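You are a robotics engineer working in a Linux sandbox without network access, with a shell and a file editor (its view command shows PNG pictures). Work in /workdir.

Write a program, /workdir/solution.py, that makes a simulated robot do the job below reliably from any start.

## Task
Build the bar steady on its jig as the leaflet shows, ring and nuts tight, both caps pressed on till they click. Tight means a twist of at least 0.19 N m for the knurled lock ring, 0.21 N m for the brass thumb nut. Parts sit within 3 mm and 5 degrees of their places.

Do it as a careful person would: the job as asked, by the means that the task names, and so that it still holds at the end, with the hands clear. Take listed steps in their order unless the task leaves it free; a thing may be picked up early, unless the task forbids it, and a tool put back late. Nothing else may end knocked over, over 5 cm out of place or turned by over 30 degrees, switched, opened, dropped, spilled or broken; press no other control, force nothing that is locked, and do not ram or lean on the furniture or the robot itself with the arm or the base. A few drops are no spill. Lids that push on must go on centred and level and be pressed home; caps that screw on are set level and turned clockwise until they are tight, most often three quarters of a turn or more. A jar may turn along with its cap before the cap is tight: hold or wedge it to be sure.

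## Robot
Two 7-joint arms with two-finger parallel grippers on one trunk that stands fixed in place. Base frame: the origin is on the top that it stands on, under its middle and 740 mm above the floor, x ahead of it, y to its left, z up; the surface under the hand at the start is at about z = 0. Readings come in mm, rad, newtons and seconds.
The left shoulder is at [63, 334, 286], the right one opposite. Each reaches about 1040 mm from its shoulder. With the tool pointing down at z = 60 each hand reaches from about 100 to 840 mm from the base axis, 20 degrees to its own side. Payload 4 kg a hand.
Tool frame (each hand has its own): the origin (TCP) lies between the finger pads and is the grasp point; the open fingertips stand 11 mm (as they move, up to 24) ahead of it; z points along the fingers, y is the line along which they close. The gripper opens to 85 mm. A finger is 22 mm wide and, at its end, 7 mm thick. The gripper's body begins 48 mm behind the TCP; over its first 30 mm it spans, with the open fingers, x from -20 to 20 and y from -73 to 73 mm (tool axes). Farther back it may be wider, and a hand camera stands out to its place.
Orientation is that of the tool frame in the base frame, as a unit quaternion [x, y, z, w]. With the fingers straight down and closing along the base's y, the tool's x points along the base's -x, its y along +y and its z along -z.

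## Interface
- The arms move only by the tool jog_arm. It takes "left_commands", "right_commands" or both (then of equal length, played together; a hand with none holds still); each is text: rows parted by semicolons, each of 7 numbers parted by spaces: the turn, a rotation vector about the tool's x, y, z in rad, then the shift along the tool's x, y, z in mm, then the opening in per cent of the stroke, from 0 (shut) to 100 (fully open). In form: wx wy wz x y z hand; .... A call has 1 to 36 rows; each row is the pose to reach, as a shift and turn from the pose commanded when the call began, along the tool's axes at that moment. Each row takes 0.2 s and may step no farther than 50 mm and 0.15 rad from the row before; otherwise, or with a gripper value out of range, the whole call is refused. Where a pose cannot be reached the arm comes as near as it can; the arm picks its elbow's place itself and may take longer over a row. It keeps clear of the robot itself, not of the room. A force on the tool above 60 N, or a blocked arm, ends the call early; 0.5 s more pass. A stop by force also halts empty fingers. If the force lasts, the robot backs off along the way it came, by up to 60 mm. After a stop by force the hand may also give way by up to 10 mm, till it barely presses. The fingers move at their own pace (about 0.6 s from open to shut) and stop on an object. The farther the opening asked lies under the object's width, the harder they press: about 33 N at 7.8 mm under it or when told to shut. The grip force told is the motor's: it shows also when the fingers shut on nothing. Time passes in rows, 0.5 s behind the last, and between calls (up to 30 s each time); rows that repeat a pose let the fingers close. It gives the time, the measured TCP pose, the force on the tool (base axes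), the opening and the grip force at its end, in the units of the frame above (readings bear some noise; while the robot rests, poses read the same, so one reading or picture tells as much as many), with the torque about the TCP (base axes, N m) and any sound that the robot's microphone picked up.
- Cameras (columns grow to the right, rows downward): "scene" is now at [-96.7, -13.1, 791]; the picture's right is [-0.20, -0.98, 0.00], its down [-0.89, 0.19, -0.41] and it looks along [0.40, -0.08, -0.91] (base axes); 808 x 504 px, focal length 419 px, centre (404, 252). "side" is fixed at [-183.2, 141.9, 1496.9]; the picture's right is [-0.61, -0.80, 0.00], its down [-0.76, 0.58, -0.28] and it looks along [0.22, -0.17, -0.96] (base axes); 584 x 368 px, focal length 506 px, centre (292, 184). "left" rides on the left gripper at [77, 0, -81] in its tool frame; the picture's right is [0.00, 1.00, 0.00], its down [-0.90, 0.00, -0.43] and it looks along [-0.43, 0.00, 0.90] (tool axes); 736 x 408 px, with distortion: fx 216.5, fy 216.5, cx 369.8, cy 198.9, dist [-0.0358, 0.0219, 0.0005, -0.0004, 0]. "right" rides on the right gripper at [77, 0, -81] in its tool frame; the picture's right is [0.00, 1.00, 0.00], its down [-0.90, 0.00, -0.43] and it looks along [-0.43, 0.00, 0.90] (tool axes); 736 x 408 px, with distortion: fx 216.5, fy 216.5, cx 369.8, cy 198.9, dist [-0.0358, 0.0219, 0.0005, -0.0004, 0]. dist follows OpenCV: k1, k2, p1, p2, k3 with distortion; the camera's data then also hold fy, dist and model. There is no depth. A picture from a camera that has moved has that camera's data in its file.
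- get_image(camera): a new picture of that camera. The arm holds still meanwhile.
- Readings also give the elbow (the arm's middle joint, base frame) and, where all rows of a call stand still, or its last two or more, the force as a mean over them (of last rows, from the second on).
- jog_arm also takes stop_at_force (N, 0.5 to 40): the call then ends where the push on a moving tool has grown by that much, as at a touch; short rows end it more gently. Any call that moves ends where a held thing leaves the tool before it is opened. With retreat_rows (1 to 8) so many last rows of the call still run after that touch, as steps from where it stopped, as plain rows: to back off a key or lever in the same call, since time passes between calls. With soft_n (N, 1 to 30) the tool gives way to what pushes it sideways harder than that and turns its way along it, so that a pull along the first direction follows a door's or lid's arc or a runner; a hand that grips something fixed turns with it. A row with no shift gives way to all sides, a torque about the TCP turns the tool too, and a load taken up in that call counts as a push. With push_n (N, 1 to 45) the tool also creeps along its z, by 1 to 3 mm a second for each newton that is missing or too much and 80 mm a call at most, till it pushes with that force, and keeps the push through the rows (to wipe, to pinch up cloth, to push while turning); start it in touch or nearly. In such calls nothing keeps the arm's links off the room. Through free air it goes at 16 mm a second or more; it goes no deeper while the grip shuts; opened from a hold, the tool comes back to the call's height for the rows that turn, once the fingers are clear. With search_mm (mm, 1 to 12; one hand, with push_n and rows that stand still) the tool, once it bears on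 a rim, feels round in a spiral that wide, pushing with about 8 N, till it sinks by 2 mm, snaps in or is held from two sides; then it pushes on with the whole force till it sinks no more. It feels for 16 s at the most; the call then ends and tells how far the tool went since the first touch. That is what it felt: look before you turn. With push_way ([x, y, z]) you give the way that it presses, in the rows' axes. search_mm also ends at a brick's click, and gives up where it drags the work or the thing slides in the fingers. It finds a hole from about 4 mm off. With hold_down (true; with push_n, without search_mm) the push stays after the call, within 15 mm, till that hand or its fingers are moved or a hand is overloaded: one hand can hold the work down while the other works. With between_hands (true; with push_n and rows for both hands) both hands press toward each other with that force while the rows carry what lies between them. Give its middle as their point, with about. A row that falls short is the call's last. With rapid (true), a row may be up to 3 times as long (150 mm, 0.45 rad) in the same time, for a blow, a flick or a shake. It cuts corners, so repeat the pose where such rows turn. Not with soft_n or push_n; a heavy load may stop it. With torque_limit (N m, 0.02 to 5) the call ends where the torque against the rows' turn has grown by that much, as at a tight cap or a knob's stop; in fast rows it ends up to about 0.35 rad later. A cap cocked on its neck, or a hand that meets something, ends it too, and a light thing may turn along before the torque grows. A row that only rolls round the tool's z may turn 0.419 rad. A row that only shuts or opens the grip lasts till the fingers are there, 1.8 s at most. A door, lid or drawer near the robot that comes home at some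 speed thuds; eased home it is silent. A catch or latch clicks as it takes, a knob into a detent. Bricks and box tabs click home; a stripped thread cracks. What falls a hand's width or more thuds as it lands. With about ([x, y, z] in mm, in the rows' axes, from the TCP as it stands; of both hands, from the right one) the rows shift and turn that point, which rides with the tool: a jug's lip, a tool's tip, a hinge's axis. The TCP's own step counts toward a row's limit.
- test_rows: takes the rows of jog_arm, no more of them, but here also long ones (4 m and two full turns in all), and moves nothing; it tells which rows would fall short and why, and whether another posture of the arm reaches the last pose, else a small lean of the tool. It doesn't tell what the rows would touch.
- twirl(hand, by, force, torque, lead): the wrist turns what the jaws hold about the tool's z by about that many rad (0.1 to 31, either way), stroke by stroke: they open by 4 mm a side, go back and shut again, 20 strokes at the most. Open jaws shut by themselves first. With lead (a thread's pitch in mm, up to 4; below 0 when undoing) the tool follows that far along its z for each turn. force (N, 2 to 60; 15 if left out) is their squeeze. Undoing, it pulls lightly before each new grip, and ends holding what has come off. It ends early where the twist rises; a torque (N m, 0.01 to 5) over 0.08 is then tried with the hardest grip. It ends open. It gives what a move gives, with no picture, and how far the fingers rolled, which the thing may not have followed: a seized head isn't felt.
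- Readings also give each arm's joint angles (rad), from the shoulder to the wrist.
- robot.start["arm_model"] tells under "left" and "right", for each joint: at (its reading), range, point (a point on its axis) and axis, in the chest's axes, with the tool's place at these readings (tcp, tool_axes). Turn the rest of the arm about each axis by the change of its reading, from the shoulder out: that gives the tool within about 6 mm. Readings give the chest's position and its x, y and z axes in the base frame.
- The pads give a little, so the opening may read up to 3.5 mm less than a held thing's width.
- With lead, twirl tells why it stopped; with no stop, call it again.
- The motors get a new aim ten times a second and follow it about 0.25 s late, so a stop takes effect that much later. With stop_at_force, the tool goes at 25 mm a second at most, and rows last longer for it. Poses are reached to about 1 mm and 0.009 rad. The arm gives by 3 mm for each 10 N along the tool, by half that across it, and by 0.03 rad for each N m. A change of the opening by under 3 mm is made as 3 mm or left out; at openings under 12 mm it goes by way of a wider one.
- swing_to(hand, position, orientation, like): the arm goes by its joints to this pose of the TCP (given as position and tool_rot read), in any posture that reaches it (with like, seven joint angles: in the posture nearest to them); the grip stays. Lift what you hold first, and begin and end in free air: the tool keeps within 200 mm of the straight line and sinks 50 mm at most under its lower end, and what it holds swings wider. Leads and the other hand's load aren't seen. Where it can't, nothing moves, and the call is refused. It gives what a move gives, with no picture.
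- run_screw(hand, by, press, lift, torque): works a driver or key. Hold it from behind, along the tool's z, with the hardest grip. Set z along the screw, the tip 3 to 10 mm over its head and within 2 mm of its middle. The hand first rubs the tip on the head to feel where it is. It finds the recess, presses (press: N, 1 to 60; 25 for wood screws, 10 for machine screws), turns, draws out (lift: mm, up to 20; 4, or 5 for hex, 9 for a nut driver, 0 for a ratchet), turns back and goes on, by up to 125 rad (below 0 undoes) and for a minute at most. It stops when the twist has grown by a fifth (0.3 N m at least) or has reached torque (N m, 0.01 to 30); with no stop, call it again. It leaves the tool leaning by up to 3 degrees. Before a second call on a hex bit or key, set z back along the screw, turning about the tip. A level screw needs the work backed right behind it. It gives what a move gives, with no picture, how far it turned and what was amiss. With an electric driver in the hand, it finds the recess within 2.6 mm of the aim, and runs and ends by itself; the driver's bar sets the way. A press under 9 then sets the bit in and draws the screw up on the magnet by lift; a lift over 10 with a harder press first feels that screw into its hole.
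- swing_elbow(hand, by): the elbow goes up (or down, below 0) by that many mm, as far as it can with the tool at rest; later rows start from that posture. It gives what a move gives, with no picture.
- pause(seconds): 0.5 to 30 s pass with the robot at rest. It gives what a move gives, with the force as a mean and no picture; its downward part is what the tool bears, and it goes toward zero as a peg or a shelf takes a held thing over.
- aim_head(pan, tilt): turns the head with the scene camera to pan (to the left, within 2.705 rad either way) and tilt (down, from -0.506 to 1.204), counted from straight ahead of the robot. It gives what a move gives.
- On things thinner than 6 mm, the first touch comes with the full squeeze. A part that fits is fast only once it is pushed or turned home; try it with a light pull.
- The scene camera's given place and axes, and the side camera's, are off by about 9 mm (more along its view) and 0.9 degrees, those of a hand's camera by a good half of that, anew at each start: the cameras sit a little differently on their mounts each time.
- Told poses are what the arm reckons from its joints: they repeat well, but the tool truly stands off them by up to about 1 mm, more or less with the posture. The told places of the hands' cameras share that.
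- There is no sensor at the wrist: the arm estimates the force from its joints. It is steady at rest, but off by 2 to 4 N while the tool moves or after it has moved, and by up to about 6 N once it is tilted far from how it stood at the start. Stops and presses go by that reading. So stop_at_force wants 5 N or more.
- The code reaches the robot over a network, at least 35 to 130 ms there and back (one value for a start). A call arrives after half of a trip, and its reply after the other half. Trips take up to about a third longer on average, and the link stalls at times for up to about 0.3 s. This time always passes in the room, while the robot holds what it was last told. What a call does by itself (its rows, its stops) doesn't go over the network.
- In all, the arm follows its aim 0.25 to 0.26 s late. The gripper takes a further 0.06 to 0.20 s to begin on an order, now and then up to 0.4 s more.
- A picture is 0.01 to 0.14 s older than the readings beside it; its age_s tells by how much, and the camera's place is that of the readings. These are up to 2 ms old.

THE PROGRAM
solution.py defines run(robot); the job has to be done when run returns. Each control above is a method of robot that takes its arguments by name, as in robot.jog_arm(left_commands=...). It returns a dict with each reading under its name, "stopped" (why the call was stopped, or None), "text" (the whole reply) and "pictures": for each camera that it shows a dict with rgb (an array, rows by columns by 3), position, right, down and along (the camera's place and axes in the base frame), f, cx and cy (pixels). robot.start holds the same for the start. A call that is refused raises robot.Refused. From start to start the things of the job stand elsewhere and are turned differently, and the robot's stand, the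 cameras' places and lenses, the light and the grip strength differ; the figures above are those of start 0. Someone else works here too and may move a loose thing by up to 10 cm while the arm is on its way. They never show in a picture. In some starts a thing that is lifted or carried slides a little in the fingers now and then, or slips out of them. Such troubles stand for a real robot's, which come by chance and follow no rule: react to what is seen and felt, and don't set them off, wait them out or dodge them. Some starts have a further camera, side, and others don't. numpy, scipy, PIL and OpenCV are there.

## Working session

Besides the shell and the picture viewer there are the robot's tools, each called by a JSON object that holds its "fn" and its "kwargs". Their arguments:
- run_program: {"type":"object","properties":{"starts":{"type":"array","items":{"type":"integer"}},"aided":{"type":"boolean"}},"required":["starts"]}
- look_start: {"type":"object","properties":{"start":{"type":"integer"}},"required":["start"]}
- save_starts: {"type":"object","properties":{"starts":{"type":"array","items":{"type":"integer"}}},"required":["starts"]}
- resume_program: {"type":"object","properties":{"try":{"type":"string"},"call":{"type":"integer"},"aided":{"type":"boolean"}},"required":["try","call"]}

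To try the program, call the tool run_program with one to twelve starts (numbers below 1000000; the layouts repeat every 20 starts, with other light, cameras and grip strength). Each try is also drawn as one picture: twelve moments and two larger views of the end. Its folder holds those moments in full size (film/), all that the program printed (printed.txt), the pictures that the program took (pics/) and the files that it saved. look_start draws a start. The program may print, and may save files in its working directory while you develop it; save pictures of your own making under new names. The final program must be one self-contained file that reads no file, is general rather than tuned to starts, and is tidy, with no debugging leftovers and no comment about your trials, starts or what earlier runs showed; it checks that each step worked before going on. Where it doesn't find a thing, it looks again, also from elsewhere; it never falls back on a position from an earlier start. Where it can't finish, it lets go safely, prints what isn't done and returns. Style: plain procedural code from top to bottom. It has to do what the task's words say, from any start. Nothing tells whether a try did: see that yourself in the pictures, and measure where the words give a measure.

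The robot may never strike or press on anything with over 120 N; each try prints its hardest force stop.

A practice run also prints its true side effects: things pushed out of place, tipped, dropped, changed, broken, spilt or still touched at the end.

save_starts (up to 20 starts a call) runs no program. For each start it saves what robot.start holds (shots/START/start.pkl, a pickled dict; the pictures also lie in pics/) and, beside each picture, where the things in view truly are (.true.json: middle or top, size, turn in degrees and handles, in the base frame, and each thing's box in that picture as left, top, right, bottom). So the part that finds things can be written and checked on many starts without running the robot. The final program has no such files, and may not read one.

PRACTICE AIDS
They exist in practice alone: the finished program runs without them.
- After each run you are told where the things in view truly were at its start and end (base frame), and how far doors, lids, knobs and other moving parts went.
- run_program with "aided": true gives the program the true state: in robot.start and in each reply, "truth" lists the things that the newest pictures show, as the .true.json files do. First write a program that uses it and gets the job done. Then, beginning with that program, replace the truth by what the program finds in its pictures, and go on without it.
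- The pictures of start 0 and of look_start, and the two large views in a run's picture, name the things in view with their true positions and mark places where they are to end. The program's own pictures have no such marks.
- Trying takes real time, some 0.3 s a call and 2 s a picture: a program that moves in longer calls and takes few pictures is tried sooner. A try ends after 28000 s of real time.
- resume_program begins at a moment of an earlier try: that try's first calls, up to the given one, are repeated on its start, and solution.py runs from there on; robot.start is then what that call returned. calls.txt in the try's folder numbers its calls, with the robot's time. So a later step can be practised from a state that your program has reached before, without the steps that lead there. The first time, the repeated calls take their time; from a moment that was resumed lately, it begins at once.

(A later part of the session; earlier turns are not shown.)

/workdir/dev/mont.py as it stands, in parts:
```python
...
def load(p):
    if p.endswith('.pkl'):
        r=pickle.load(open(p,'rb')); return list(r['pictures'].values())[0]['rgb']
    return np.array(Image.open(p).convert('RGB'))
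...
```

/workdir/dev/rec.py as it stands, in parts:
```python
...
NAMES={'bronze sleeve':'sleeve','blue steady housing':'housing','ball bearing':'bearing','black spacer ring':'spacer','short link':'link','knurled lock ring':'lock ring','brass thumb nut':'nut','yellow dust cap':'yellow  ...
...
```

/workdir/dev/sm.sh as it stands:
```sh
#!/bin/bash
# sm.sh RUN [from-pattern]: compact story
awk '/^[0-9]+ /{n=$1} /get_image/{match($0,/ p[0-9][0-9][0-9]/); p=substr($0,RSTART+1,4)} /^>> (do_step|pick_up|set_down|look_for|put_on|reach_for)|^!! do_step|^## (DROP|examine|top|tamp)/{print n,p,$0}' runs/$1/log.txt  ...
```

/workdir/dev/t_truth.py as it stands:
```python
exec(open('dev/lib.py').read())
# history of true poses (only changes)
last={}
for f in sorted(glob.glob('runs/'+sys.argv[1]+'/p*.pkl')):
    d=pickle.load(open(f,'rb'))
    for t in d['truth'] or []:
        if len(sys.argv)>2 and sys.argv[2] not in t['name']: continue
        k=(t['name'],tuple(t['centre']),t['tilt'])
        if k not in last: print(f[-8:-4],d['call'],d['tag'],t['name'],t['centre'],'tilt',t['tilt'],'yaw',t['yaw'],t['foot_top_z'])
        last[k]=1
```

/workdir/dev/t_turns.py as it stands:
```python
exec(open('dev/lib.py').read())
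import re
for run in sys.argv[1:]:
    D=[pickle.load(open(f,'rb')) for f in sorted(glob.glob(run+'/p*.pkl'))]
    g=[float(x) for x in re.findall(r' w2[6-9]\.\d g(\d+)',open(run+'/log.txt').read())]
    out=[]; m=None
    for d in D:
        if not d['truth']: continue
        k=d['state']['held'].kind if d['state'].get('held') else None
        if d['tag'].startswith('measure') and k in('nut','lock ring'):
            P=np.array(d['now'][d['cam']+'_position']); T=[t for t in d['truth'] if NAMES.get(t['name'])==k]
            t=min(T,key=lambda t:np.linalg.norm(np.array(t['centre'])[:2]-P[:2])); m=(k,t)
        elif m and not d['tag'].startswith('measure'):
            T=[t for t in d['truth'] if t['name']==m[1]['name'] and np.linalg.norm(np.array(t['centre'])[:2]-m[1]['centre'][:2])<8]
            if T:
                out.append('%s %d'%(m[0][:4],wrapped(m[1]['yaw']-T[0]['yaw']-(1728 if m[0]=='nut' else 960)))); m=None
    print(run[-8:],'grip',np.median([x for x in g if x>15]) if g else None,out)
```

{"fn": "run_program", "kwargs": {"starts": [60,64,10,76,80,81,82,83,84,85,93,98], "aided": true}}

```text
start 60: the program ran to its end; ended at 2012 s after 1198 calls; force stops 0; side effects: none; picture: runs/030_start60/film.png
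truly, at the start (base frame, mm): bronze sleeve middle [120.0, 193.0, 35.0], turned 140.0 degrees; blue steady housing middle [389.0, 260.0, 25.0], turned 105.0 degrees; ball bearing middle [118.0, 29.0, 6.0], turned -149.0 degrees; ball bearing middle [29.0, 85.0, 6.0], turned -5.0 degrees; black spacer ring middle [308.0, 93.0, 6.0], turned 25.0 degrees; short link middle [238.0, -361.0, 19.0], turned 14.0 degrees; short link middle [251.0, -416.0, 19.0], turned 14.0 degrees; short link middle [265.0, -471.0, 19.0], turned 14.0 degrees; knurled lock ring middle [125.0, -147.0, 9.0], turned 95.0 degrees; brass thumb nut middle [308.0, -290.0, 8.0], turned -162.0 degrees; brass thumb nut middle [162.0, -251.0, 8.0], turned -123.0 degrees; brass thumb nut middle [466.0, -473.0, 8.0], turned 2.0 degrees; yellow dust cap middle [524.0, -431.0, 10.0], turned 34.0 degrees; red grease cap middle [454.0, -34.0, 8.0], turned -36.0 degrees; leaflet middle [589.0, -91.0, 133.0], turned -88.0 degrees; wooden link rest middle [251.0, -416.0, 8.0], turned 14.0 degrees
truly, at the end (base frame, mm): bronze sleeve middle [312.0, -105.0, 47.0], turned 98.0 degrees; blue steady housing middle [325.0, -105.0, 37.0], turned -90.0 degrees; ball bearing middle [312.0, -105.0, 50.0], turned -112.0 degrees; ball bearing middle [312.0, -105.0, 26.0], turned -48.0 degrees; black spacer ring middle [312.0, -105.0, 38.0], turned 19.0 degrees; short link middle [312.0, -186.0, 26.0], turned -31.0 degrees; short link middle [382.0, -65.0, 26.0], turned 89.0 degrees; short link middle [242.0, -64.0, 26.0], turned 30.0 degrees; knurled lock ring middle [312.0, -105.0, 66.0], turned 129.0 degrees; brass thumb nut middle [277.0, -44.0, 38.0], turned -89.0 degrees; brass thumb nut middle [277.0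, -165.0, 38.0], turned -66.0 degrees; brass thumb nut middle [382.0, -105.0, 38.0], turned 173.0 degrees; yellow dust cap middle [312.0, -105.0, 84.0], turned 90.0 degrees; red grease cap middle [262.0, -105.0, 38.0], turned -52.0 degrees
built 14 t 2011.5 calls 1198

start 64: the program ran to its end; ended at 2347 s after 1371 calls; force stops 0; side effects: none; picture: runs/030_start64/film.png
truly, at the start (base frame, mm): bronze sleeve middle [190.0, 191.0, 35.0], turned 139.0 degrees; blue steady housing middle [324.0, 160.0, 25.0], turned -111.0 degrees; ball bearing middle [117.0, 35.0, 6.0], turned 141.0 degrees; ball bearing middle [27.0, 223.0, 6.0], turned 97.0 degrees; black spacer ring middle [108.0, 219.0, 6.0], turned 120.0 degrees; short link middle [317.0, -379.0, 19.0], turned 11.0 degrees; short link middle [328.0, -435.0, 19.0], turned 11.0 degrees; short link middle [339.0, -491.0, 19.0], turned 11.0 degrees; knurled lock ring middle [196.0, -380.0, 9.0], turned -157.0 degrees; brass thumb nut middle [41.0, -222.0, 8.0], turned -30.0 degrees; brass thumb nut middle [87.0, -424.0, 8.0], turned 10.0 degrees; brass thumb nut middle [389.0, -303.0, 8.0], turned 114.0 degrees; yellow dust cap middle [194.0, -599.0, 10.0], turned -104.0 degrees; red grease cap middle [240.0, 34.0, 8.0], turned 8.0 degrees; leaflet middle [557.0, -139.0, 133.0], turned -90.0 degrees; wooden link rest middle [328.0, -435.0, 8.0], turned 11.0 degrees
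truly, at the end (base frame, mm): bronze sleeve middle [262.0, -155.0, 47.0], turned 107.0 degrees; blue steady housing middle [275.0, -155.0, 37.0], turned -90.0 degrees; ball bearing middle [262.0, -155.0, 50.0], turned 112.0 degrees; ball bearing middle [262.0, -155.0, 26.0], turned 52.0 degrees; black spacer ring middle [262.0, -155.0, 38.0], turned 90.0 degrees; short link middle [261.0, -236.0, 26.0], turned 150.0 degrees; short link middle [192.0, -115.0, 26.0], turned 30.0 degrees; short link middle [332.0, -114.0, 26.0], turned 89.0 degrees; knurled lock ring middle [262.0, -155.0, 66.0], turned -120.0 degrees; brass thumb nut middle [227.0, -94.0, 38.0], turned -22.0 degrees; brass thumb nut middle [227.0, -215.0, 38.0], turned -73.0 degrees; brass thumb nut middle [332.0, -155.0, 38.0], turned -129.0 degrees; yellow dust cap middle [262.0, -155.0, 84.0], turned 5.0 degrees; red grease cap middle [212.0, -155.0, 38.0], turned -21.0 degrees
built 14 t 2346.6 calls 1371

start 10: the program ran to its end; ended at 1830 s after 1136 calls; force stops 0; side effects: none; picture: runs/030_start10/film.png
truly, at the start (base frame, mm): bronze sleeve middle [206.0, 313.0, 35.0], turned 37.0 degrees; blue steady housing middle [394.0, 217.0, 25.0], turned 92.0 degrees; ball bearing middle [230.0, 90.0, 6.0], turned -50.0 degrees; ball bearing middle [284.0, 427.0, 6.0], turned 78.0 degrees; black spacer ring middle [128.0, 172.0, 6.0], turned -78.0 degrees; short link middle [335.0, -334.0, 19.0], turned -10.0 degrees; short link middle [325.0, -391.0, 19.0], turned -10.0 degrees; short link middle [315.0, -447.0, 19.0], turned -10.0 degrees; knurled lock ring middle [189.0, -288.0, 9.0], turned 125.0 degrees; brass thumb nut middle [89.0, -145.0, 8.0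], turned -34.0 degrees; brass thumb nut middle [303.0, -545.0, 8.0], turned -102.0 degrees; brass thumb nut middle [370.0, -273.0, 8.0], turned 76.0 degrees; yellow dust cap middle [475.0, -356.0, 10.0], turned -126.0 degrees; red grease cap middle [458.0, -196.0, 8.0], turned -103.0 degrees; leaflet middle [588.0, -28.0, 133.0], turned -89.0 degrees; wooden link rest middle [325.0, -391.0, 8.0], turned -10.0 degrees
truly, at the end (base frame, mm): bronze sleeve middle [312.0, -105.0, 47.0], turned 9.0 degrees; blue steady housing middle [325.0, -105.0, 37.0], turned -90.0 degrees; ball bearing middle [312.0, -105.0, 26.0], turned -72.0 degrees; ball bearing middle [312.0, -105.0, 50.0], turned 41.0 degrees; black spacer ring middle [312.0, -105.0, 38.0], turned -118.0 degrees; short link middle [242.0, -65.0, 26.0], turned 30.0 degrees; short link middle [311.0, -186.0, 26.0], turned -30.0 degrees; short link middle [382.0, -64.0, 26.0], turned 89.0 degrees; knurled lock ring middle [312.0, -105.0, 66.0], turned 140.0 degrees; brass thumb nut middle [382.0, -106.0, 38.0], turned 50.0 degrees; brass thumb nut middle [277.0, -165.0, 38.0], turned 175.0 degrees; brass thumb nut middle [278.0, -44.0, 38.0], turned 133.0 degrees; yellow dust cap middle [312.0, -105.0, 84.0], turned -83.0 degrees; red grease cap middle [262.0, -105.0, 38.0], turned -119.0 degrees
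built 14 t 1830.3 calls 1136

start 76: the program ran to its end; ended at 1782 s after 1096 calls; force stops 0; side effects: none; picture: runs/030_start76/film.png
truly, at the start (base frame, mm): bronze sleeve middle [141.0, -193.0, 35.0], turned -174.0 degrees; blue steady housing middle [485.0, 265.0, 25.0], turned 17.0 degrees; ball bearing middle [329.0, 339.0, 6.0], turned 120.0 degrees; ball bearing middle [235.0, 290.0, 6.0], turned -7.0 degrees; black spacer ring middle [307.0, 95.0, 6.0], turned -154.0 degrees; short link middle [283.0, -280.0, 19.0], turned 3.0 degrees; short link middle [286.0, -336.0, 19.0], turned 3.0 degrees; short link middle [289.0, -393.0, 19.0], turned 3.0 degrees; knurled lock ring middle [131.0, 43.0, 9.0], turned 42.0 degrees; brass thumb nut middle [404.0, -311.0, 8.0], turned 58.0 degrees; brass thumb nut middle [181.0, -308.0, 8.0], turned -105.0 degrees; brass thumb nut middle [187.0, -427.0, 8.0], turned -61.0 degrees; yellow dust cap middle [375.0, -561.0, 10.0], turned 172.0 degrees; red grease cap middle [32.0, 169.0, 8.0], turned -41.0 degrees; leaflet middle [588.0, -117.0, 133.0], turned -89.0 degrees; wooden link rest middle [286.0, -336.0, 8.0], turned 3.0 degrees
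truly, at the end (base frame, mm): bronze sleeve middle [312.0, -105.0, 47.0], turned -149.0 degrees; blue steady housing middle [325.0, -105.0, 37.0], turned -90.0 degrees; ball bearing middle [312.0, -105.0, 26.0], turned -30.0 degrees; black spacer ring middle [312.0, -105.0, 38.0], turned -172.0 degrees; short link middle [382.0, -65.0, 26.0], turned -90.0 degrees; short link middle [242.0, -65.0, 26.0], turned 30.0 degrees; short link middle [312.0, -186.0, 26.0], turned -30.0 degrees; knurled lock ring middle [312.0, -105.0, 66.0], turned 28.0 degrees; brass thumb nut middle [382.0, -105.0, 38.0], turned -166.0 degrees; brass thumb nut middle [277.0, -44.0, 38.0], turned -33.0 degrees; brass thumb nut middle [277.0, -165.0, 38.0], turned 3.0 degrees; yellow dust cap middle [312.0, -105.0, 84.0], turned -115.0 degrees; red grease cap middle [262.0, -105.0, 38.0], turned -6.0 degrees
built 14 t 1781.6 calls 1096

start 80: the program ran to its end; ended at 1561 s after 916 calls; force stops 0; side effects: none; picture: runs/030_start80/film.png
truly, at the start (base frame, mm): bronze sleeve middle [120.0, 193.0, 35.0], turned 140.0 degrees; blue steady housing middle [389.0, 260.0, 25.0], turned 105.0 degrees; ball bearing middle [118.0, 29.0, 6.0], turned -149.0 degrees; ball bearing middle [29.0, 85.0, 6.0], turned -5.0 degrees; black spacer ring middle [308.0, 93.0, 6.0], turned 25.0 degrees; short link middle [238.0, -361.0, 19.0], turned 14.0 degrees; short link middle [251.0, -416.0, 19.0], turned 14.0 degrees; short link middle [265.0, -471.0, 19.0], turned 14.0 degrees; knurled lock ring middle [125.0, -147.0, 9.0], turned 95.0 degrees; brass thumb nut middle [308.0, -290.0, 8.0], turned -162.0 degrees; brass thumb nut middle [162.0, -251.0, 8.0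], turned -123.0 degrees; brass thumb nut middle [466.0, -473.0, 8.0], turned 2.0 degrees; yellow dust cap middle [524.0, -431.0, 10.0], turned 34.0 degrees; red grease cap middle [454.0, -34.0, 8.0], turned -36.0 degrees; leaflet middle [589.0, -91.0, 133.0], turned -88.0 degrees; wooden link rest middle [251.0, -416.0, 8.0], turned 14.0 degrees
truly, at the end (base frame, mm): bronze sleeve middle [312.0, -105.0, 47.0], turned 105.0 degrees; blue steady housing middle [325.0, -105.0, 37.0], turned -90.0 degrees; ball bearing middle [312.0, -105.0, 50.0], turned -177.0 degrees; ball bearing middle [312.0, -105.0, 26.0], turned -58.0 degrees; black spacer ring middle [312.0, -105.0, 38.0], turned 9.0 degrees; short link middle [382.0, -64.0, 26.0], turned 89.0 degrees; short link middle [242.0, -64.0, 26.0], turned 30.0 degrees; short link middle [311.0, -186.0, 26.0], turned 150.0 degrees; knurled lock ring middle [312.0, -105.0, 66.0], turned 133.0 degrees; brass thumb nut middle [382.0, -105.0, 38.0], turned -108.0 degrees; brass thumb nut middle [277.0, -165.0, 38.0], turned -67.0 degrees; brass thumb nut middle [277.0, -44.0, 38.0], turned 137.0 degrees; yellow dust cap middle [312.0, -105.0, 84.0], turned 94.0 degrees; red grease cap middle [262.0, -105.0, 38.0], turned -47.0 degrees
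the fingers did not close on the middle of the bearing; trying again
there is no room to take the link from this side; trying again
built 14 t 1560.8 calls 916

start 81: the program ran to its end; ended at 1479 s after 894 calls; force stops 0; side effects: none; picture: runs/030_start81/film.png
truly, at the start (base frame, mm): bronze sleeve middle [304.0, -269.0, 35.0], turned 126.0 degrees; blue steady housing middle [339.0, 231.0, 25.0], turned -10.0 degrees; ball bearing middle [179.0, 243.0, 6.0], turned 13.0 degrees; ball bearing middle [80.0, -68.0, 6.0], turned -121.0 degrees; black spacer ring middle [232.0, 87.0, 6.0], turned -48.0 degrees; short link middle [321.0, -340.0, 19.0], turned 4.0 degrees; short link middle [326.0, -397.0, 19.0], turned 4.0 degrees; short link middle [330.0, -453.0, 19.0], turned 4.0 degrees; knurled lock ring middle [169.0, -408.0, 9.0], turned 10.0 degrees; brass thumb nut middle [179.0, -601.0, 8.0], turned 59.0 degrees; brass thumb nut middle [98.0, -429.0, 8.0], turned 85.0 degrees; brass thumb nut middle [273.0, -541.0, 8.0], turned 40.0 degrees; yellow dust cap middle [72.0, -203.0, 10.0], turned 179.0 degrees; red grease cap middle [135.0, 77.0, 8.0], turned -97.0 degrees; leaflet middle [532.0, -103.0, 133.0], turned -88.0 degrees; wooden link rest middle [326.0, -397.0, 8.0], turned 4.0 degrees
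truly, at the end (base frame, mm): bronze sleeve middle [262.0, -105.0, 47.0], turned 159.0 degrees; blue steady housing middle [275.0, -105.0, 37.0], turned -90.0 degrees; ball bearing middle [262.0, -105.0, 26.0], turned -12.0 degrees; ball bearing middle [262.0, -105.0, 50.0], turned -49.0 degrees; black spacer ring middle [262.0, -105.0, 38.0], turned -69.0 degrees; short link middle [261.0, -186.0, 26.0], turned -30.0 degrees; short link middle [192.0, -64.0, 26.0], turned 30.0 degrees; short link middle [333.0, -65.0, 26.0], turned 90.0 degrees; knurled lock ring middle [262.0, -105.0, 66.0], turned 34.0 degrees; brass thumb nut middle [227.0, -45.0, 38.0], turned -69.0 degrees; brass thumb nut middle [227.0, -166.0, 38.0], turned -39.0 degrees; brass thumb nut middle [332.0, -105.0, 38.0], turned -105.0 degrees; yellow dust cap middle [262.0, -105.0, 84.0], turned -153.0 degrees; red grease cap middle [212.0, -105.0, 38.0], turned 177.0 degrees
built 14 t 1478.6 calls 894

start 82: the program ran to its end; ended at 1587 s after 989 calls; force stops 0; side effects: none; picture: runs/030_start82/film.png
truly, at the start (base frame, mm): bronze sleeve middle [239.0, 100.0, 35.0], turned -1.0 degrees; blue steady housing middle [476.0, 214.0, 25.0], turned -163.0 degrees; ball bearing middle [397.0, 60.0, 6.0], turned 144.0 degrees; ball bearing middle [272.0, 368.0, 6.0], turned 152.0 degrees; black spacer ring middle [151.0, 192.0, 6.0], turned -30.0 degrees; short link middle [338.0, -297.0, 19.0], turned -1.0 degrees; short link middle [337.0, -354.0, 19.0], turned -1.0 degrees; short link middle [335.0, -411.0, 19.0], turned -1.0 degrees; knurled lock ring middle [95.0, -72.0, 9.0], turned 179.0 degrees; brass thumb nut middle [395.0, -583.0, 8.0],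 turned 83.0 degrees; brass thumb nut middle [428.0, -271.0, 8.0], turned 127.0 degrees; brass thumb nut middle [95.0, -509.0, 8.0], turned 161.0 degrees; yellow dust cap middle [212.0, -398.0, 10.0], turned -17.0 degrees; red grease cap middle [138.0, 10.0, 8.0], turned -175.0 degrees; leaflet middle [577.0, -168.0, 133.0], turned -90.0 degrees; wooden link rest middle [337.0, -354.0, 8.0], turned -1.0 degrees
truly, at the end (base frame, mm): bronze sleeve middle [312.0, -105.0, 47.0], turned -8.0 degrees; blue steady housing middle [325.0, -105.0, 37.0], turned -90.0 degrees; ball bearing middle [312.0, -105.0, 26.0], turned 129.0 degrees; ball bearing middle [312.0, -105.0, 50.0], turned 129.0 degrees; black spacer ring middle [312.0, -105.0, 38.0], turned -74.0 degrees; short link middle [242.0, -65.0, 26.0], turned 29.0 degrees; short link middle [312.0, -186.0, 26.0], turned -30.0 degrees; short link middle [382.0, -65.0, 26.0], turned 89.0 degrees; knurled lock ring middle [312.0, -105.0, 66.0], turned -122.0 degrees; brass thumb nut middle [382.0, -106.0, 38.0], turned -102.0 degrees; brass thumb nut middle [277.0, -44.0, 38.0], turned -47.0 degrees; brass thumb nut middle [276.0, -165.0, 38.0], turned 30.0 degrees; yellow dust cap middle [312.0, -105.0, 84.0], turned 18.0 degrees; red grease cap middle [262.0, -105.0, 38.0], turned -138.0 degrees
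built 14 t 1587.3 calls 989

start 83: the program ran to its end; ended at 1427 s after 847 calls; force stops 0; side effects: none; picture: runs/030_start83/film.png
truly, at the start (base frame, mm): bronze sleeve middle [456.0, -173.0, 35.0], turned 154.0 degrees; blue steady housing middle [396.0, 239.0, 25.0], turned -102.0 degrees; ball bearing middle [285.0, 71.0, 6.0], turned -47.0 degrees; ball bearing middle [195.0, 166.0, 6.0], turned -16.0 degrees; black spacer ring middle [187.0, 366.0, 6.0], turned 76.0 degrees; short link middle [331.0, -310.0, 19.0], turned 0.0 degrees; short link middle [331.0, -367.0, 19.0], turned 0.0 degrees; short link middle [330.0, -424.0, 19.0], turned 0.0 degrees; knurled lock ring middle [110.0, -159.0, 9.0], turned -102.0 degrees; brass thumb nut middle [436.0, -232.0, 8.0], turned -9.0 degrees; brass thumb nut middle [435.0, -562.0, 8.0], turned -89.0 degrees; yellow dust cap middle [148.0, -243.0, 10.0], turned 0.0 degrees; red grease cap middle [314.0, -261.0, 8.0], turned 76.0 degrees; leaflet middle [603.0, -170.0, 133.0], turned -90.0 degrees; wooden link rest middle [331.0, -367.0, 8.0], turned 0.0 degrees; rusty tack plate middle [450.0, -980.0, 225.0], turned 0.0 degrees
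truly, at the end (base frame, mm): bronze sleeve middle [312.0, -105.0, 47.0], turned 136.0 degrees; blue steady housing middle [325.0, -105.0, 37.0], turned -90.0 degrees; ball bearing middle [312.0, -105.0, 50.0], turned -50.0 degrees; ball bearing middle [312.0, -105.0, 26.0], turned -61.0 degrees; black spacer ring middle [312.0, -106.0, 38.0], turned 36.0 degrees; short link middle [243.0, -64.0, 26.0], turned 30.0 degrees; short link middle [312.0, -186.0, 26.0], turned -30.0 degrees; short link middle [382.0, -64.0, 26.0], turned 90.0 degrees; knurled lock ring middle [312.0, -105.0, 66.0], turned -66.0 degrees; brass thumb nut middle [277.0, -44.0, 38.0], turned 26.0 degrees; brass thumb nut middle [276.0, -166.0, 38.0], turned 18.0 degrees; brass thumb nut middle [382.0, -106.0, 38.0], turned 90.0 degrees; yellow dust cap middle [312.0, -105.0, 84.0], turned 29.0 degrees; red grease cap middle [262.0, -105.0, 38.0], turned 158.0 degrees
built 14 t 1426.7 calls 847

start 84: the program ran to its end; ended at 1927 s after 1205 calls; force stops 0; side effects: none; picture: runs/030_start84/film.png
truly, at the start (base frame, mm): bronze sleeve middle [190.0, 191.0, 35.0], turned 139.0 degrees; blue steady housing middle [324.0, 160.0, 25.0], turned -111.0 degrees; ball bearing middle [117.0, 35.0, 6.0], turned 141.0 degrees; ball bearing middle [27.0, 223.0, 6.0], turned 97.0 degrees; black spacer ring middle [108.0, 219.0, 6.0], turned 120.0 degrees; short link middle [317.0, -379.0, 19.0], turned 11.0 degrees; short link middle [328.0, -435.0, 19.0], turned 11.0 degrees; short link middle [339.0, -491.0, 19.0], turned 11.0 degrees; knurled lock ring middle [196.0, -380.0, 9.0], turned -157.0 degrees; brass thumb nut middle [41.0, -222.0, 8.0], turned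 -30.0 degrees; brass thumb nut middle [87.0, -424.0, 8.0], turned 10.0 degrees; brass thumb nut middle [389.0, -303.0, 8.0], turned 114.0 degrees; yellow dust cap middle [194.0, -599.0, 10.0], turned -104.0 degrees; red grease cap middle [240.0, 34.0, 8.0], turned 8.0 degrees; leaflet middle [557.0, -139.0, 133.0], turned -90.0 degrees; wooden link rest middle [328.0, -435.0, 8.0], turned 11.0 degrees
truly, at the end (base frame, mm): bronze sleeve middle [262.0, -155.0, 47.0], turned 106.0 degrees; blue steady housing middle [275.0, -155.0, 37.0], turned -90.0 degrees; ball bearing middle [262.0, -155.0, 50.0], turned 148.0 degrees; ball bearing middle [262.0, -155.0, 26.0], turned 60.0 degrees; black spacer ring middle [262.0, -154.0, 38.0], turned 73.0 degrees; short link middle [262.0, -236.0, 26.0], turned 149.0 degrees; short link middle [333.0, -115.0, 26.0], turned 90.0 degrees; short link middle [192.0, -114.0, 26.0], turned 30.0 degrees; knurled lock ring middle [262.0, -155.0, 66.0], turned -34.0 degrees; brass thumb nut middle [227.0, -94.0, 38.0], turned -28.0 degrees; brass thumb nut middle [227.0, -215.0, 38.0], turned -87.0 degrees; brass thumb nut middle [332.0, -155.0, 38.0], turned -133.0 degrees; yellow dust cap middle [262.0, -155.0, 84.0], turned 0.0 degrees; red grease cap middle [212.0, -155.0, 38.0], turned -22.0 degrees
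the fingers did not close on the middle of the bearing; trying again
there is no room to take the nut from this side; trying again
built 14 t 1927.5 calls 1205

start 85: the program ran to its end; ended at 1878 s after 1100 calls; force stops 0; side effects: none; picture: runs/030_start85/film.png
truly, at the start (base frame, mm): bronze sleeve middle [433.0, -192.0, 35.0], turned 130.0 degrees; blue steady housing middle [500.0, 137.0, 25.0], turned -33.0 degrees; ball bearing middle [122.0, -168.0, 6.0], turned 127.0 degrees; ball bearing middle [301.0, 4.0, 6.0], turned 110.0 degrees; black spacer ring middle [83.0, 144.0, 6.0], turned 140.0 degrees; short link middle [328.0, -428.0, 19.0], turned -19.0 degrees; short link middle [309.0, -482.0, 19.0], turned -19.0 degrees; short link middle [290.0, -536.0, 19.0], turned -19.0 degrees; knurled lock ring middle [171.0, -494.0, 9.0], turned -59.0 degrees; brass thumb nut middle [150.0, -316.0, 8.0], turned -148.0 degrees; brass thumb nut middle [217.0, -664.0, 8.0], turned 68.0 degrees; brass thumb nut middle [164.0, -394.0, 8.0], turned -46.0 degrees; yellow dust cap middle [422.0, -578.0, 10.0], turned -173.0 degrees; red grease cap middle [416.0, -426.0, 8.0], turned -148.0 degrees; leaflet middle [583.0, -261.0, 133.0], turned -86.0 degrees; wooden link rest middle [309.0, -482.0, 8.0], turned -19.0 degrees
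truly, at the end (base frame, mm): bronze sleeve middle [312.0, -205.0, 47.0], turned 120.0 degrees; blue steady housing middle [325.0, -205.0, 37.0], turned -90.0 degrees; ball bearing middle [312.0, -205.0, 50.0], turned 152.0 degrees; ball bearing middle [312.0, -205.0, 26.0], turned 101.0 degrees; black spacer ring middle [312.0, -205.0, 38.0], turned 76.0 degrees; short link middle [383.0, -164.0, 26.0], turned 90.0 degrees; short link middle [311.0, -285.0, 26.0], turned -31.0 degrees; short link middle [242.0, -165.0, 26.0], turned 30.0 degrees; knurled lock ring middle [312.0, -205.0, 66.0], turned 63.0 degrees; brass thumb nut middle [277.0, -265.0, 38.0], turned -68.0 degrees; brass thumb nut middle [382.0, -205.0, 38.0], turned -105.0 degrees; brass thumb nut middle [277.0, -144.0, 38.0], turned -21.0 degrees; yellow dust cap middle [312.0, -205.0, 84.0], turned -117.0 degrees; red grease cap middle [262.0, -205.0, 38.0], turned -14.0 degrees
built 14 t 1877.6 calls 1100

start 93: the program ran to its end; ended at 1588 s after 927 calls; force stops 0; side effects: none; picture: runs/030_start93/film.png
truly, at the start (base frame, mm): bronze sleeve middle [379.0, 504.0, 35.0], turned 100.0 degrees; blue steady housing middle [482.0, 290.0, 25.0], turned -34.0 degrees; ball bearing middle [316.0, 416.0, 6.0], turned 145.0 degrees; ball bearing middle [217.0, 323.0, 6.0], turned -42.0 degrees; black spacer ring middle [627.0, 517.0, 6.0], turned 110.0 degrees; short link middle [114.0, -65.0, 19.0], turned -48.0 degrees; short link middle [72.0, -104.0, 19.0], turned -48.0 degrees; short link middle [29.0, -142.0, 19.0], turned -48.0 degrees; knurled lock ring middle [-98.0, 152.0, 9.0], turned -168.0 degrees; brass thumb nut middle [191.0, -3.0, 8.0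], turned -46.0 degrees; brass thumb nut middle [267.0, -133.0, 8.0], turned 81.0 degrees; brass thumb nut middle [10.0, 135.0, 8.0], turned 147.0 degrees; yellow dust cap middle [63.0, 192.0, 10.0], turned 112.0 degrees; red grease cap middle [114.0, 236.0, 8.0], turned 165.0 degrees; leaflet middle [551.0, -26.0, 133.0], turned -134.0 degrees; wooden link rest middle [72.0, -104.0, 8.0], turned -48.0 degrees
truly, at the end (base frame, mm): bronze sleeve middle [288.0, 129.0, 47.0], turned 24.0 degrees; blue steady housing middle [297.0, 120.0, 37.0], turned -135.0 degrees; ball bearing middle [288.0, 129.0, 50.0], turned 91.0 degrees; ball bearing middle [288.0, 129.0, 26.0], turned -55.0 degrees; black spacer ring middle [288.0, 129.0, 38.0], turned -80.0 degrees; short link middle [230.0, 72.0, 26.0], turned -75.0 degrees; short link middle [266.0, 208.0, 26.0], turned -16.0 degrees; short link middle [365.0, 108.0, 26.0], turned 44.0 degrees; knurled lock ring middle [287.0, 129.0, 66.0], turned 164.0 degrees; brass thumb nut middle [337.0, 80.0, 38.0], turned 22.0 degrees; brass thumb nut middle [306.0, 197.0, 38.0], turned -153.0 degrees; brass thumb nut middle [220.0, 111.0, 38.0], turned -123.0 degrees; yellow dust cap middle [288.0, 129.0, 84.0], turned 91.0 degrees; red grease cap middle [252.0, 165.0, 38.0], turned -30.0 degrees
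the fingers did not close on the middle of the spacer; trying again
built 14 t 1587.8 calls 927

start 98: the program ran to its end; ended at 1905 s after 1063 calls; force stops 0; side effects: none; picture: runs/030_start98/film.png
truly, at the start (base frame, mm): bronze sleeve middle [-4.0, 585.0, 35.0], turned 27.0 degrees; blue steady housing middle [129.0, 489.0, 25.0], turned 108.0 degrees; ball bearing middle [333.0, 246.0, 6.0], turned 59.0 degrees; ball bearing middle [207.0, 345.0, 6.0], turned 82.0 degrees; black spacer ring middle [139.0, 686.0, 6.0], turned -98.0 degrees; short link middle [248.0, -2.0, 19.0], turned -34.0 degrees; short link middle [216.0, -49.0, 19.0], turned -34.0 degrees; short link middle [184.0, -97.0, 19.0], turned -34.0 degrees; knurled lock ring middle [-16.0, 91.0, 9.0], turned -97.0 degrees; brass thumb nut middle [148.0, -219.0, 8.0], turned 156.0 degrees; brass thumb nut middle [-25.0, -164.0, 8.0], turned -24.0 degrees; brass thumb nut middle [339.0, -138.0, 8.0], turned -153.0 degrees; yellow dust cap middle [83.0, -84.0, 10.0], turned -53.0 degrees; red grease cap middle [277.0, 542.0, 8.0], turned 56.0 degrees; leaflet middle [490.0, 113.0, 133.0], turned -87.0 degrees; wooden link rest middle [216.0, -49.0, 8.0], turned -34.0 degrees
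truly, at the end (base frame, mm): bronze sleeve middle [212.0, 195.0, 47.0], turned -81.0 degrees; blue steady housing middle [225.0, 195.0, 37.0], turned -90.0 degrees; ball bearing middle [212.0, 195.0, 50.0], turned 72.0 degrees; ball bearing middle [212.0, 195.0, 26.0], turned 88.0 degrees; black spacer ring middle [212.0, 195.0, 38.0], turned -102.0 degrees; short link middle [142.0, 235.0, 26.0], turned 30.0 degrees; short link middle [282.0, 236.0, 26.0], turned 90.0 degrees; short link middle [212.0, 114.0, 26.0], turned -30.0 degrees; knurled lock ring middle [212.0, 195.0, 66.0], turned -104.0 degrees; brass thumb nut middle [282.0, 195.0, 38.0], turned -133.0 degrees; brass thumb nut middle [177.0, 134.0, 38.0], turned 157.0 degrees; brass thumb nut middle [178.0, 256.0, 38.0], turned -85.0 degrees; yellow dust cap middle [212.0, 195.0, 84.0], turned 73.0 degrees; red grease cap middle [162.0, 195.0, 38.0], turned -101.0 degrees; rusty tack plate middle [350.0, -680.0, 225.0], turned 0.0 degrees
truly, parts that move: top tool cabinet drawer slides from 0 (shut) to 375 (open) mm: 0 at the start, 0 to 0 on the way, 0 at the end
the left arm was stopped on its way: stopped (left hand): the held thing left the tool; the commanded pose is now the measured one; trying again
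the nut slipped out of the fingers; trying again
built 14 t 1904.5 calls 1063
```

```bash
cd /workdir; for s in 60 64 10 76 80 84 85; do echo "start $s"; grep "## yaw" runs/030_start$s/log.txt | awk '{split($4,a,"=");split($5,b,"=");split($6,c,"="); if(a[2]!=n){printf "\n n=%s rows=%s:",a[2],b[2]; n=a[2]} printf " %s",c[2]}' n=-1; echo; done; python3 dev/t_turns.py runs/030_start* ; python3 dev/t_truth.py 030_start76 bearing | tail -12
```

```text
start 60

start 64

start 10

start 76

start 80

start 84

start 85

_start10 grip 22.0 ['lock 120', 'nut 33', 'nut 28', 'nut 28']
_start60 grip 20.0 ['lock 121', 'nut 32', 'nut 29', 'nut 34']
_start64 grip 22.0 ['lock 121', 'nut 31', 'nut 29', 'nut 27']
_start76 grip 24.0 ['lock 120', 'nut 33', 'nut 37', 'nut 32']
_start80 grip 33.0 ['lock 121', 'nut 41', 'nut 34', 'nut 35']
_start81 grip 38.0 ['lock 121', 'nut 34', 'nut 36', 'nut 38']
_start82 grip 28.0 ['lock 121', 'nut 35', 'nut 34', 'nut 35']
_start83 grip 34.0 ['lock 121', 'nut 37', 'nut 33', 'nut 33']
_start84 grip 23.0 ['lock 121', 'nut 33', 'nut 32', 'nut 33']
_start85 grip 26.0 ['lock 120', 'nut 36', 'nut 32', 'nut 31']
_start93 grip 31.0 ['lock 120', 'nut 34', 'nut 40', 'nut 31']
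_start98 grip 36.0 ['lock 121', 'nut 40', 'nut 35', 'nut 35']
p000 0 start ball bearing [329.0, 339.0, 6.0] tilt 0 yaw 120.0 [0.0, 12.0]
p000 0 start ball bearing [235.0, 290.0, 6.0] tilt 0 yaw -7.0 [0.0, 12.0]
p029 97 measure right ball bearing [312.0, -105.0, 105.0] tilt 1 yaw -40.0 [98.0, 111.0]
p030 113 come_close  spacer ball bearing [312.0, -105.0, 26.0] tilt 0 yaw -37.0 [20.0, 32.0]
p034 143 pick_up  bearing  ball bearing [329.0, 340.0, 6.0] tilt 0 yaw 120.0 [0.0, 12.0]
p035 148 measure left ball bearing [312.0, -104.0, 105.0] tilt 0 yaw 52.0 [99.0, 111.0]
p036 158 check bearing left ball bearing [312.0, -105.0, 50.0] tilt 0 yaw 54.0 [44.0, 56.0]
```

```bash
cd /workdir; cat > tmp/q.py <<'E'
exec(open('dev/lib.py').read())
for f in sorted(glob.glob('runs/030_start76/p*.pkl'))[36:]:
    d=pickle.load(open(f,'rb'))
    print(f[-8:-4],d['tag'][:14],[t['centre'][2] for t in d['truth'] or [] if t['name']=='ball bearing'],end=' | ')
E
python3 tmp/q.py; echo; for s in 80 84 93 98; do dev/sm.sh 030_start$s | grep -B2 -A4 '!!'; echo; done
```

```text
p036 check bearing  [50.0, 26.0] | p037 come_close  lo [50.0, 26.0] | p038 pick_up  lock  [50.0, 26.0] | p039 measure right [50.0, 26.0] | p040 check lock rin [50.0, 26.0] | p041 come_close  li [50.0, 26.0] | p042 pick_up  link  [50.0, 26.0] | p043 measure left [50.0, 26.0] | p044 check link lef [50.0, 26.0] | p045 come_close  li [50.0, 26.0] | p046 pick_up  link  [50.0, 26.0] | p047 measure left [50.0, 26.0] | p048 check link lef [50.0, 26.0] | p049 come_close  li [50.0, 26.0] | p050 come_close  li [50.0, 26.0] | p051 pick_up  link  [50.0, 26.0] | p052 measure right [50.0, 26.0] | p053 check link rig [50.0, 26.0] | p054 come_close  nu [50.0, 26.0] | p055 pick_up  nut  [50.0, 26.0] | p056 measure right [50.0, 26.0] | p057 check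 nut righ [50.0, 26.0] | p058 come_close  nu [50.0, 26.0] | p059 pick_up  nut  [50.0, 26.0] | p060 measure left [50.0, 26.0] | p061 check nut left [50.0, 26.0] | p062 come_close  nu [50.0, 26.0] | p063 come_close  nu [50.0, 26.0] | p064 pick_up  nut  [50.0, 26.0] | p065 measure right [50.0, 26.0] | p066 check nut righ [50.0, 26.0] | p067 come_close  re [50.0, 26.0] | p068 pick_up  red c [50.0, 26.0] | p069 measure right [50.0, 26.0] | p070 check red cap  [50.0, 26.0] | p071 come_close  ye [50.0, 26.0] | p072 pick_up  yello [50.0, 26.0] | p073 measure right [50.0, 26.0] | p074 check yellow c [50.0, 26.0] | 
151 p033 >> do_step bearing 
151 p033 >> pick_up bearing right h76 t-30 c4.0 s
167 p035 !! do_step: the fingers did not close on the middle of the bearing
167 p035 >> do_step bearing 
167 p035 >> pick_up bearing right h83 t0 c0.0 s
177 p037 >> put_on bearing right h45 t0 c2.9 s
189 p038 ## tamp bearing miss=-0.12
--
290 p043 >> do_step link 
290 p043 >> pick_up link right h374 t0 c2.1 s
295 p044 !! do_step: there is no room to take the link from this side
295 p044 >> do_step link 
295 p044 >> pick_up link right h13 t-15 c4.3 s
304 p045 >> set_down 
311 p045 >> pick_up link right h90 t0 c0.0 s

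136 p033 >> do_step bearing 
136 p033 >> pick_up bearing left h398 t-30 c4.0 s
151 p035 !! do_step: the fingers did not close on the middle of the bearing
151 p035 >> do_step bearing 
151 p035 >> pick_up bearing left h326 t0 c0.0 s
161 p037 >> put_on bearing left h330 t0 c2.9 s
173 p038 ## tamp bearing miss=0.08
--
886 p067 >> do_step nut 
886 p067 >> pick_up nut right h284 t-30 c4.0 s
892 p068 !! do_step: there is no room to take the nut from this side
892 p068 >> do_step nut 
892 p068 >> pick_up nut right h-45 t-42 c6.0 s
901 p069 >> set_down 
908 p069 >> pick_up nut left h316 t0 c0.0 s

97 p029 >> do_step spacer 
97 p029 >> pick_up spacer left h-14 t0 c0.1 s
111 p031 !! do_step: the fingers did not close on the middle of the spacer
111 p031 >> do_step spacer 
111 p031 >> pick_up spacer left h240 t-30 c4.2 s
120 p032 >> set_down 
129 p032 >> pick_up spacer right h134 t0 c2.7 s

178 p042 >> pick_up spacer left h71 t0 c0.0 s
192 p044 >> set_down 
193 p044 !! do_step: the left arm was stopped on its way: stopped (left hand): the held thing left the tool; the commanded pose is now the measured one
194 p044 >> do_step spacer 
196 p045 >> pick_up spacer left h160 t0 c0.1 s
206 p047 >> set_down 
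213 p047 >> pick_up spacer right h523 t0 c0.4 s
--
756 p079 >> do_step nut 
756 p079 >> pick_up nut left h253 t0 c1.7 s
771 p081 !! do_step: the nut slipped out of the fingers
773 p081 >> do_step nut 
788 p085 ## examine nut near=[-46.71 -168.55 8. ] pose=[-28.7 -164.21 13.8 -173.74] lean=89.73 merit=0.74
788 p085 >> pick_up nut right h-174 t-30 c7.5 s
797 p085 >> set_down 
```

View /workdir/runs/030_start76/film.png

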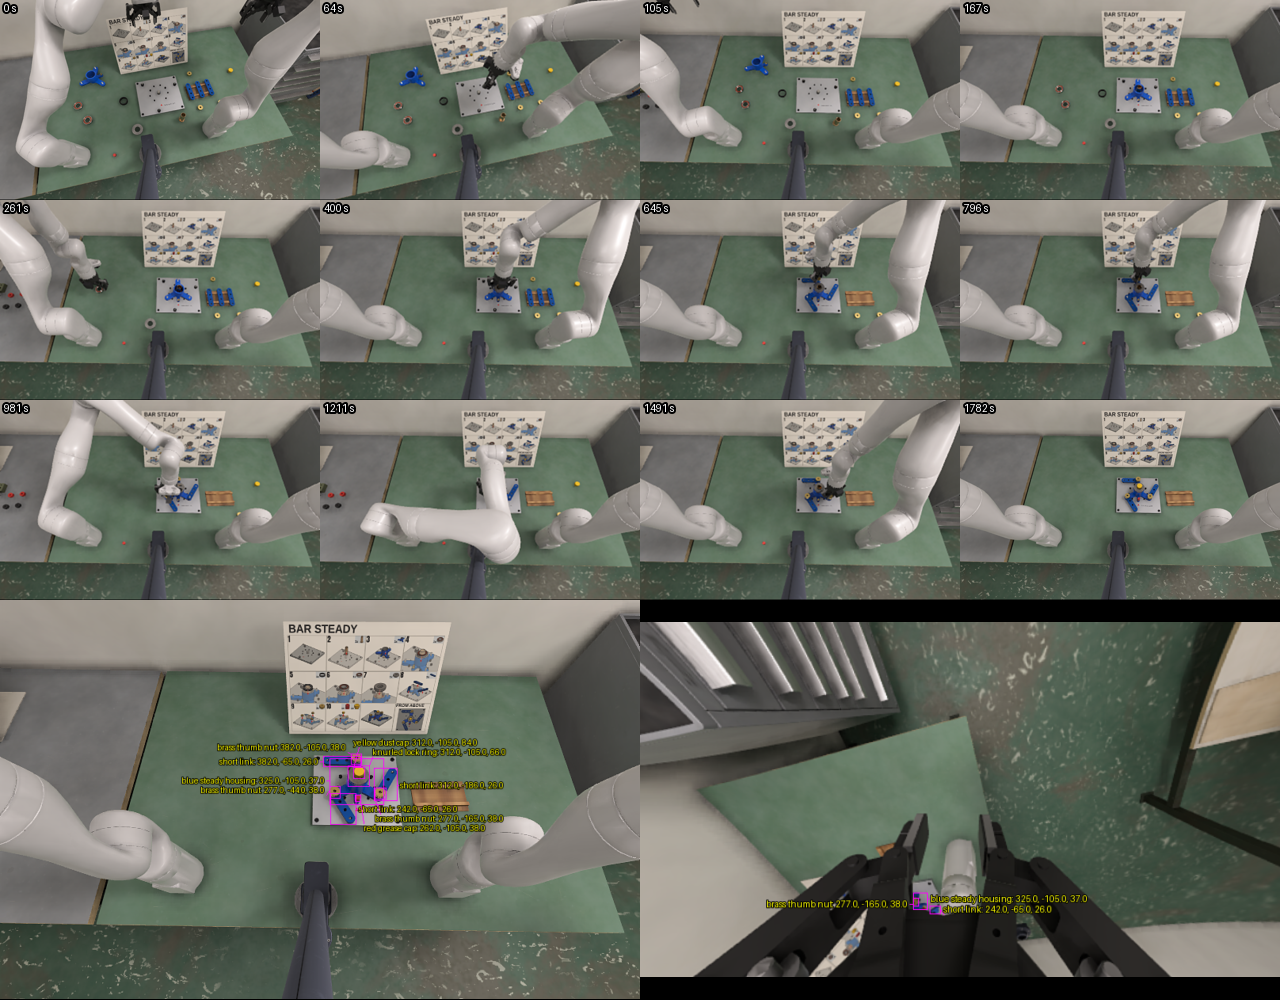

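```bash
cd /workdir; ls runs | grep -E "^019"; cat dev/t_truth.py; cat > dev/t_moves.py <<'E'
# mover events: loose parts that jump between pictures without being touched
exec(open('dev/lib.py').read())
for run in sorted(glob.glob('runs/019_start*')+glob.glob('runs/02[0249]_start*')+glob.glob('runs/03*_start*')):
    fs=sorted(glob.glob(run+'/p*.pkl'))
    if not fs: continue
    s=int(run.split('start')[1]); known=None
    for f in fs:
        d=pickle.load(open(f,'rb')); T=[t for t in d['truth'] or [] if t['name'] in NAMES]
        if known is None: known=[(t['name'],np.array(t['centre']),t['yaw']) for t in T]; continue
        for t in T:
            c=np.array(t['centre'])
            if any(n==t['name'] and np.linalg.norm(c-k)<4 for n,k,y in known): continue
            src=[(n,k,y) for n,k,y in known if n==t['name'] and abs(k[2]-c[2])<1.5 and np.linalg.norm(c-k)<105 and abs(y-t['yaw'])<1.5 and t.get('tilt',0)<2]
            if src: print(run[5:],f[-8:-4],d['tag'][:12],t['name'],src[0][1][:2],'->',c[:2],'d %.0f'%np.linalg.norm(c-src[0][1]),'mast %.0f'%np.hypot(*c[:2]),'base %.0f'%np.hypot(c[0]-60,abs(c[1])-330))
            known.append((t['name'],c,t['yaw']))
E
python3 dev/t_moves.py
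```

```text
019_start0
019_start1
019_start2
019_start3
exec(open('dev/lib.py').read())
# history of true poses (only changes)
last={}
for f in sorted(glob.glob('runs/'+sys.argv[1]+'/p*.pkl')):
    d=pickle.load(open(f,'rb'))
    for t in d['truth'] or []:
        if len(sys.argv)>2 and sys.argv[2] not in t['name']: continue
        k=(t['name'],tuple(t['centre']),t['tilt'])
        if k not in last: print(f[-8:-4],d['call'],d['tag'],t['name'],t['centre'],'tilt',t['tilt'],'yaw',t['yaw'],t['foot_top_z'])
        last[k]=1
019_start0 p028 come_close   ball bearing [29. 85.] -> [30. 35.] d 50 mast 46 base 297
020_start12 p022 pick_up  hou blue steady housing [367. 270.] -> [371. 267.] d 5 mast 457 base 317
020_start12 p032 look_for hou blue steady housing [367. 270.] -> [377. 260.] d 14 mast 458 base 325
020_start12 p066 pick_up  bea ball bearing [218. 141.] -> [221. 144.] d 4 mast 264 base 246
020_start13 p056 pick_up  bea ball bearing [315. 417.] -> [350. 481.] d 73 mast 595 base 327
022_start10 p028 pick_up  bea ball bearing [230.  90.] -> [288.  64.] d 64 mast 295 base 350
022_start18 p036 pick_up  spa black spacer ring [139. 686.] -> [122. 629.] d 59 mast 641 base 305
024_start26 p054 pick_up  spa black spacer ring [311. 340.] -> [367. 334.] d 56 mast 496 base 307
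024_start27 p071 come_close   brass thumb nut [306. 111.] -> [316. 115.] d 11 mast 336 base 334
024_start29 p036 pick_up  hou blue steady housing [355. 186.] -> [356. 190.] d 4 mast 404 base 327
024_start29 p084 come_close   brass thumb nut [380. 177.] -> [387. 183.] d 9 mast 428 base 359
024_start29 p094 pick_up  yel yellow dust cap [ 188. -469.] -> [ 235. -417.] d 70 mast 479 base 195
024_start31 p037 come_close   short link [389.  14.] -> [389.  62.] d 48 mast 394 base 424
024_start31 p064 come_close   brass thumb nut [ 345. -537.] -> [ 393. -526.] d 49 mast 657 base 386
024_start31 p087 pick_up  yel yellow dust cap [ 304. -727.] -> [ 250. -764.] d 65 mast 804 base 474
029_start65 p058 check link l short link [ 299. -246.] -> [ 313. -286.] d 42 mast 424 base 257
029_start68 p020 look_round s bronze sleeve [ 108. -237.] -> [ 136. -229.] d 29 mast 266 base 126
029_start69 p045 look_round l short link [ 280. -174.] -> [ 285. -171.] d 6 mast 332 base 276
029_start76 p041 pick_up  spa black spacer ring [307.  95.] -> [357. 131.] d 62 mast 380 base 358
```

```bash
cd /workdir; sed -i 's/ and abs(y-t\[.yaw.\])<1.5//; s/if src: print/if src and np.linalg.norm(c-src[0][1])>25 and d["tag"][:4] in ("pick","come") and t["name"][-4:] in d["tag"]+"ring cap nut": print/' dev/t_moves.py; python3 dev/t_moves.py | grep -v "^024\|^026"; python3 dev/t_truth.py 030_start80 bearing | head; python3 dev/show.py 019_start0 28; cat dev/show.py
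```

```text
019_start0 p028 come_close   ball bearing [118.  29.] -> [30. 35.] d 88 mast 46 base 297
019_start1 p041 come_close   ball bearing [339. 115.] -> [399. 191.] d 97 mast 442 base 366
019_start3 p066 come_close   brass thumb nut [126. -54.] -> [ 125. -150.] d 96 mast 195 base 191
020_start10 p039 come_close   ball bearing [230.  90.] -> [317. 115.] d 91 mast 337 base 335
020_start13 p056 pick_up  bea ball bearing [315. 417.] -> [350. 481.] d 73 mast 595 base 327
020_start18 p049 pick_up  spa black spacer ring [337. -65.] -> [350. -23.] d 44 mast 351 base 422
020_start4 p073 come_close   brass thumb nut [  41. -222.] -> [  74. -151.] d 78 mast 168 base 180
020_start5 p073 pick_up  loc knurled lock ring [173.  -9.] -> [127.  79.] d 99 mast 150 base 260
020_start5 p113 come_close   brass thumb nut [388.  -9.] -> [316. -10.] d 72 mast 316 base 410
020_start8 p065 come_close   brass thumb nut [  37. -238.] -> [ 124. -202.] d 94 mast 237 base 143
022_start10 p028 pick_up  bea ball bearing [230.  90.] -> [288.  64.] d 64 mast 295 base 350
022_start10 p077 come_close   brass thumb nut [ 303. -545.] -> [ 336. -629.] d 90 mast 713 base 407
022_start18 p036 pick_up  spa black spacer ring [139. 686.] -> [122. 629.] d 59 mast 641 base 305
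022_start18 p077 come_close   brass thumb nut [ 339. -138.] -> [ 337. -232.] d 94 mast 409 base 294
022_start4 p028 come_close   ball bearing [ 27. 223.] -> [-21. 138.] d 98 mast 140 base 208
022_start4 p067 come_close   brass thumb nut [  41. -222.] -> [  50. -127.] d 95 mast 136 base 203
029_start60 p028 pick_up  bea ball bearing [29. 85.] -> [107. 136.] d 93 mast 173 base 200
029_start64 p065 come_close   brass thumb nut [  41. -222.] -> [  51. -126.] d 97 mast 136 base 204
029_start66 p058 pick_up  nut brass thumb nut [ 439. -311.] -> [ 487. -359.] d 68 mast 605 base 428
029_start67 p049 pick_up  spa black spacer ring [363. 164.] -> [407. 119.] d 63 mast 424 base 406
029_start76 p041 pick_up  spa black spacer ring [307.  95.] -> [357. 131.] d 62 mast 380 base 358
030_start10 p034 come_close   ball bearing [230.  90.] -> [317. 115.] d 91 mast 337 base 335
030_start64 p063 come_close   brass thumb nut [  41. -222.] -> [  50. -126.] d 96 mast 136 base 204
030_start80 p035 pick_up  bea ball bearing [118.  29.] -> [125. 101.] d 72 mast 161 base 238
030_start84 p035 pick_up  bea ball bearing [117.  35.] -> [175.  30.] d 58 mast 178 base 321
030_start84 p064 come_close   brass thumb nut [  41. -222.] -> [  50. -129.] d 93 mast 138 base 201
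030_start85 p070 come_close   brass thumb nut [ 100. -202.] -> [ 101. -104.] d 98 mast 145 base 230
030_start93 p031 pick_up  spa black spacer ring [627. 517.] -> [683. 553.] d 67 mast 879 base 662
p000 0 start ball bearing [118.0, 29.0, 6.0] tilt 0 yaw -149.0 [0.0, 12.0]
p000 0 start ball bearing [29.0, 85.0, 6.0] tilt 0 yaw -5.0 [0.0, 12.0]
p028 109 come_close  bearing ball bearing [388.0, 138.0, 6.0] tilt 0 yaw -37.0 [0.0, 12.0]
p030 121 measure left ball bearing [312.0, -104.0, 105.0] tilt 0 yaw -66.0 [99.0, 111.0]
p031 131 come_close  spacer ball bearing [312.0, -105.0, 26.0] tilt 0 yaw -60.0 [20.0, 32.0]
p035 167 pick_up  bearing  ball bearing [125.0, 101.0, 6.0] tilt 0 yaw -143.0 [0.0, 12.0]
p038 181 measure right ball bearing [312.0, -106.0, 105.0] tilt 0 yaw 179.0 [99.0, 111.0]
p039 191 check bearing right ball bearing [312.0, -105.0, 50.0] tilt 0 yaw 179.0 [44.0, 56.0]
# show.py run pNNN pNNN ... : montage of the pictures (full) ; option -c crop around image centre-ish
exec(open('dev/lib.py').read())
run=sys.argv[1]; ims=[]
k=float(os.environ.get('K',1)); box=os.environ.get('BOX')
for n in sys.argv[2:]:
    d=loadp('runs/%s/p%03d.pkl'%(run,int(n))); im=d['pic']['rgb']
    if box: x0,y0,x1,y1=map(int,box.split(',')); im=im[y0:y1,x0:x1]
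    im=cv2.resize(im,None,fx=k,fy=k,interpolation=cv2.INTER_CUBIC); cv2.putText(im,'%s %s %s'%(n,d['cam'],d['tag']),(2,12),0,0.45,(255,255,0)); ims.append(im)
mont(ims,'tmp/a.png',cols=int(os.environ.get('C',2)))
```

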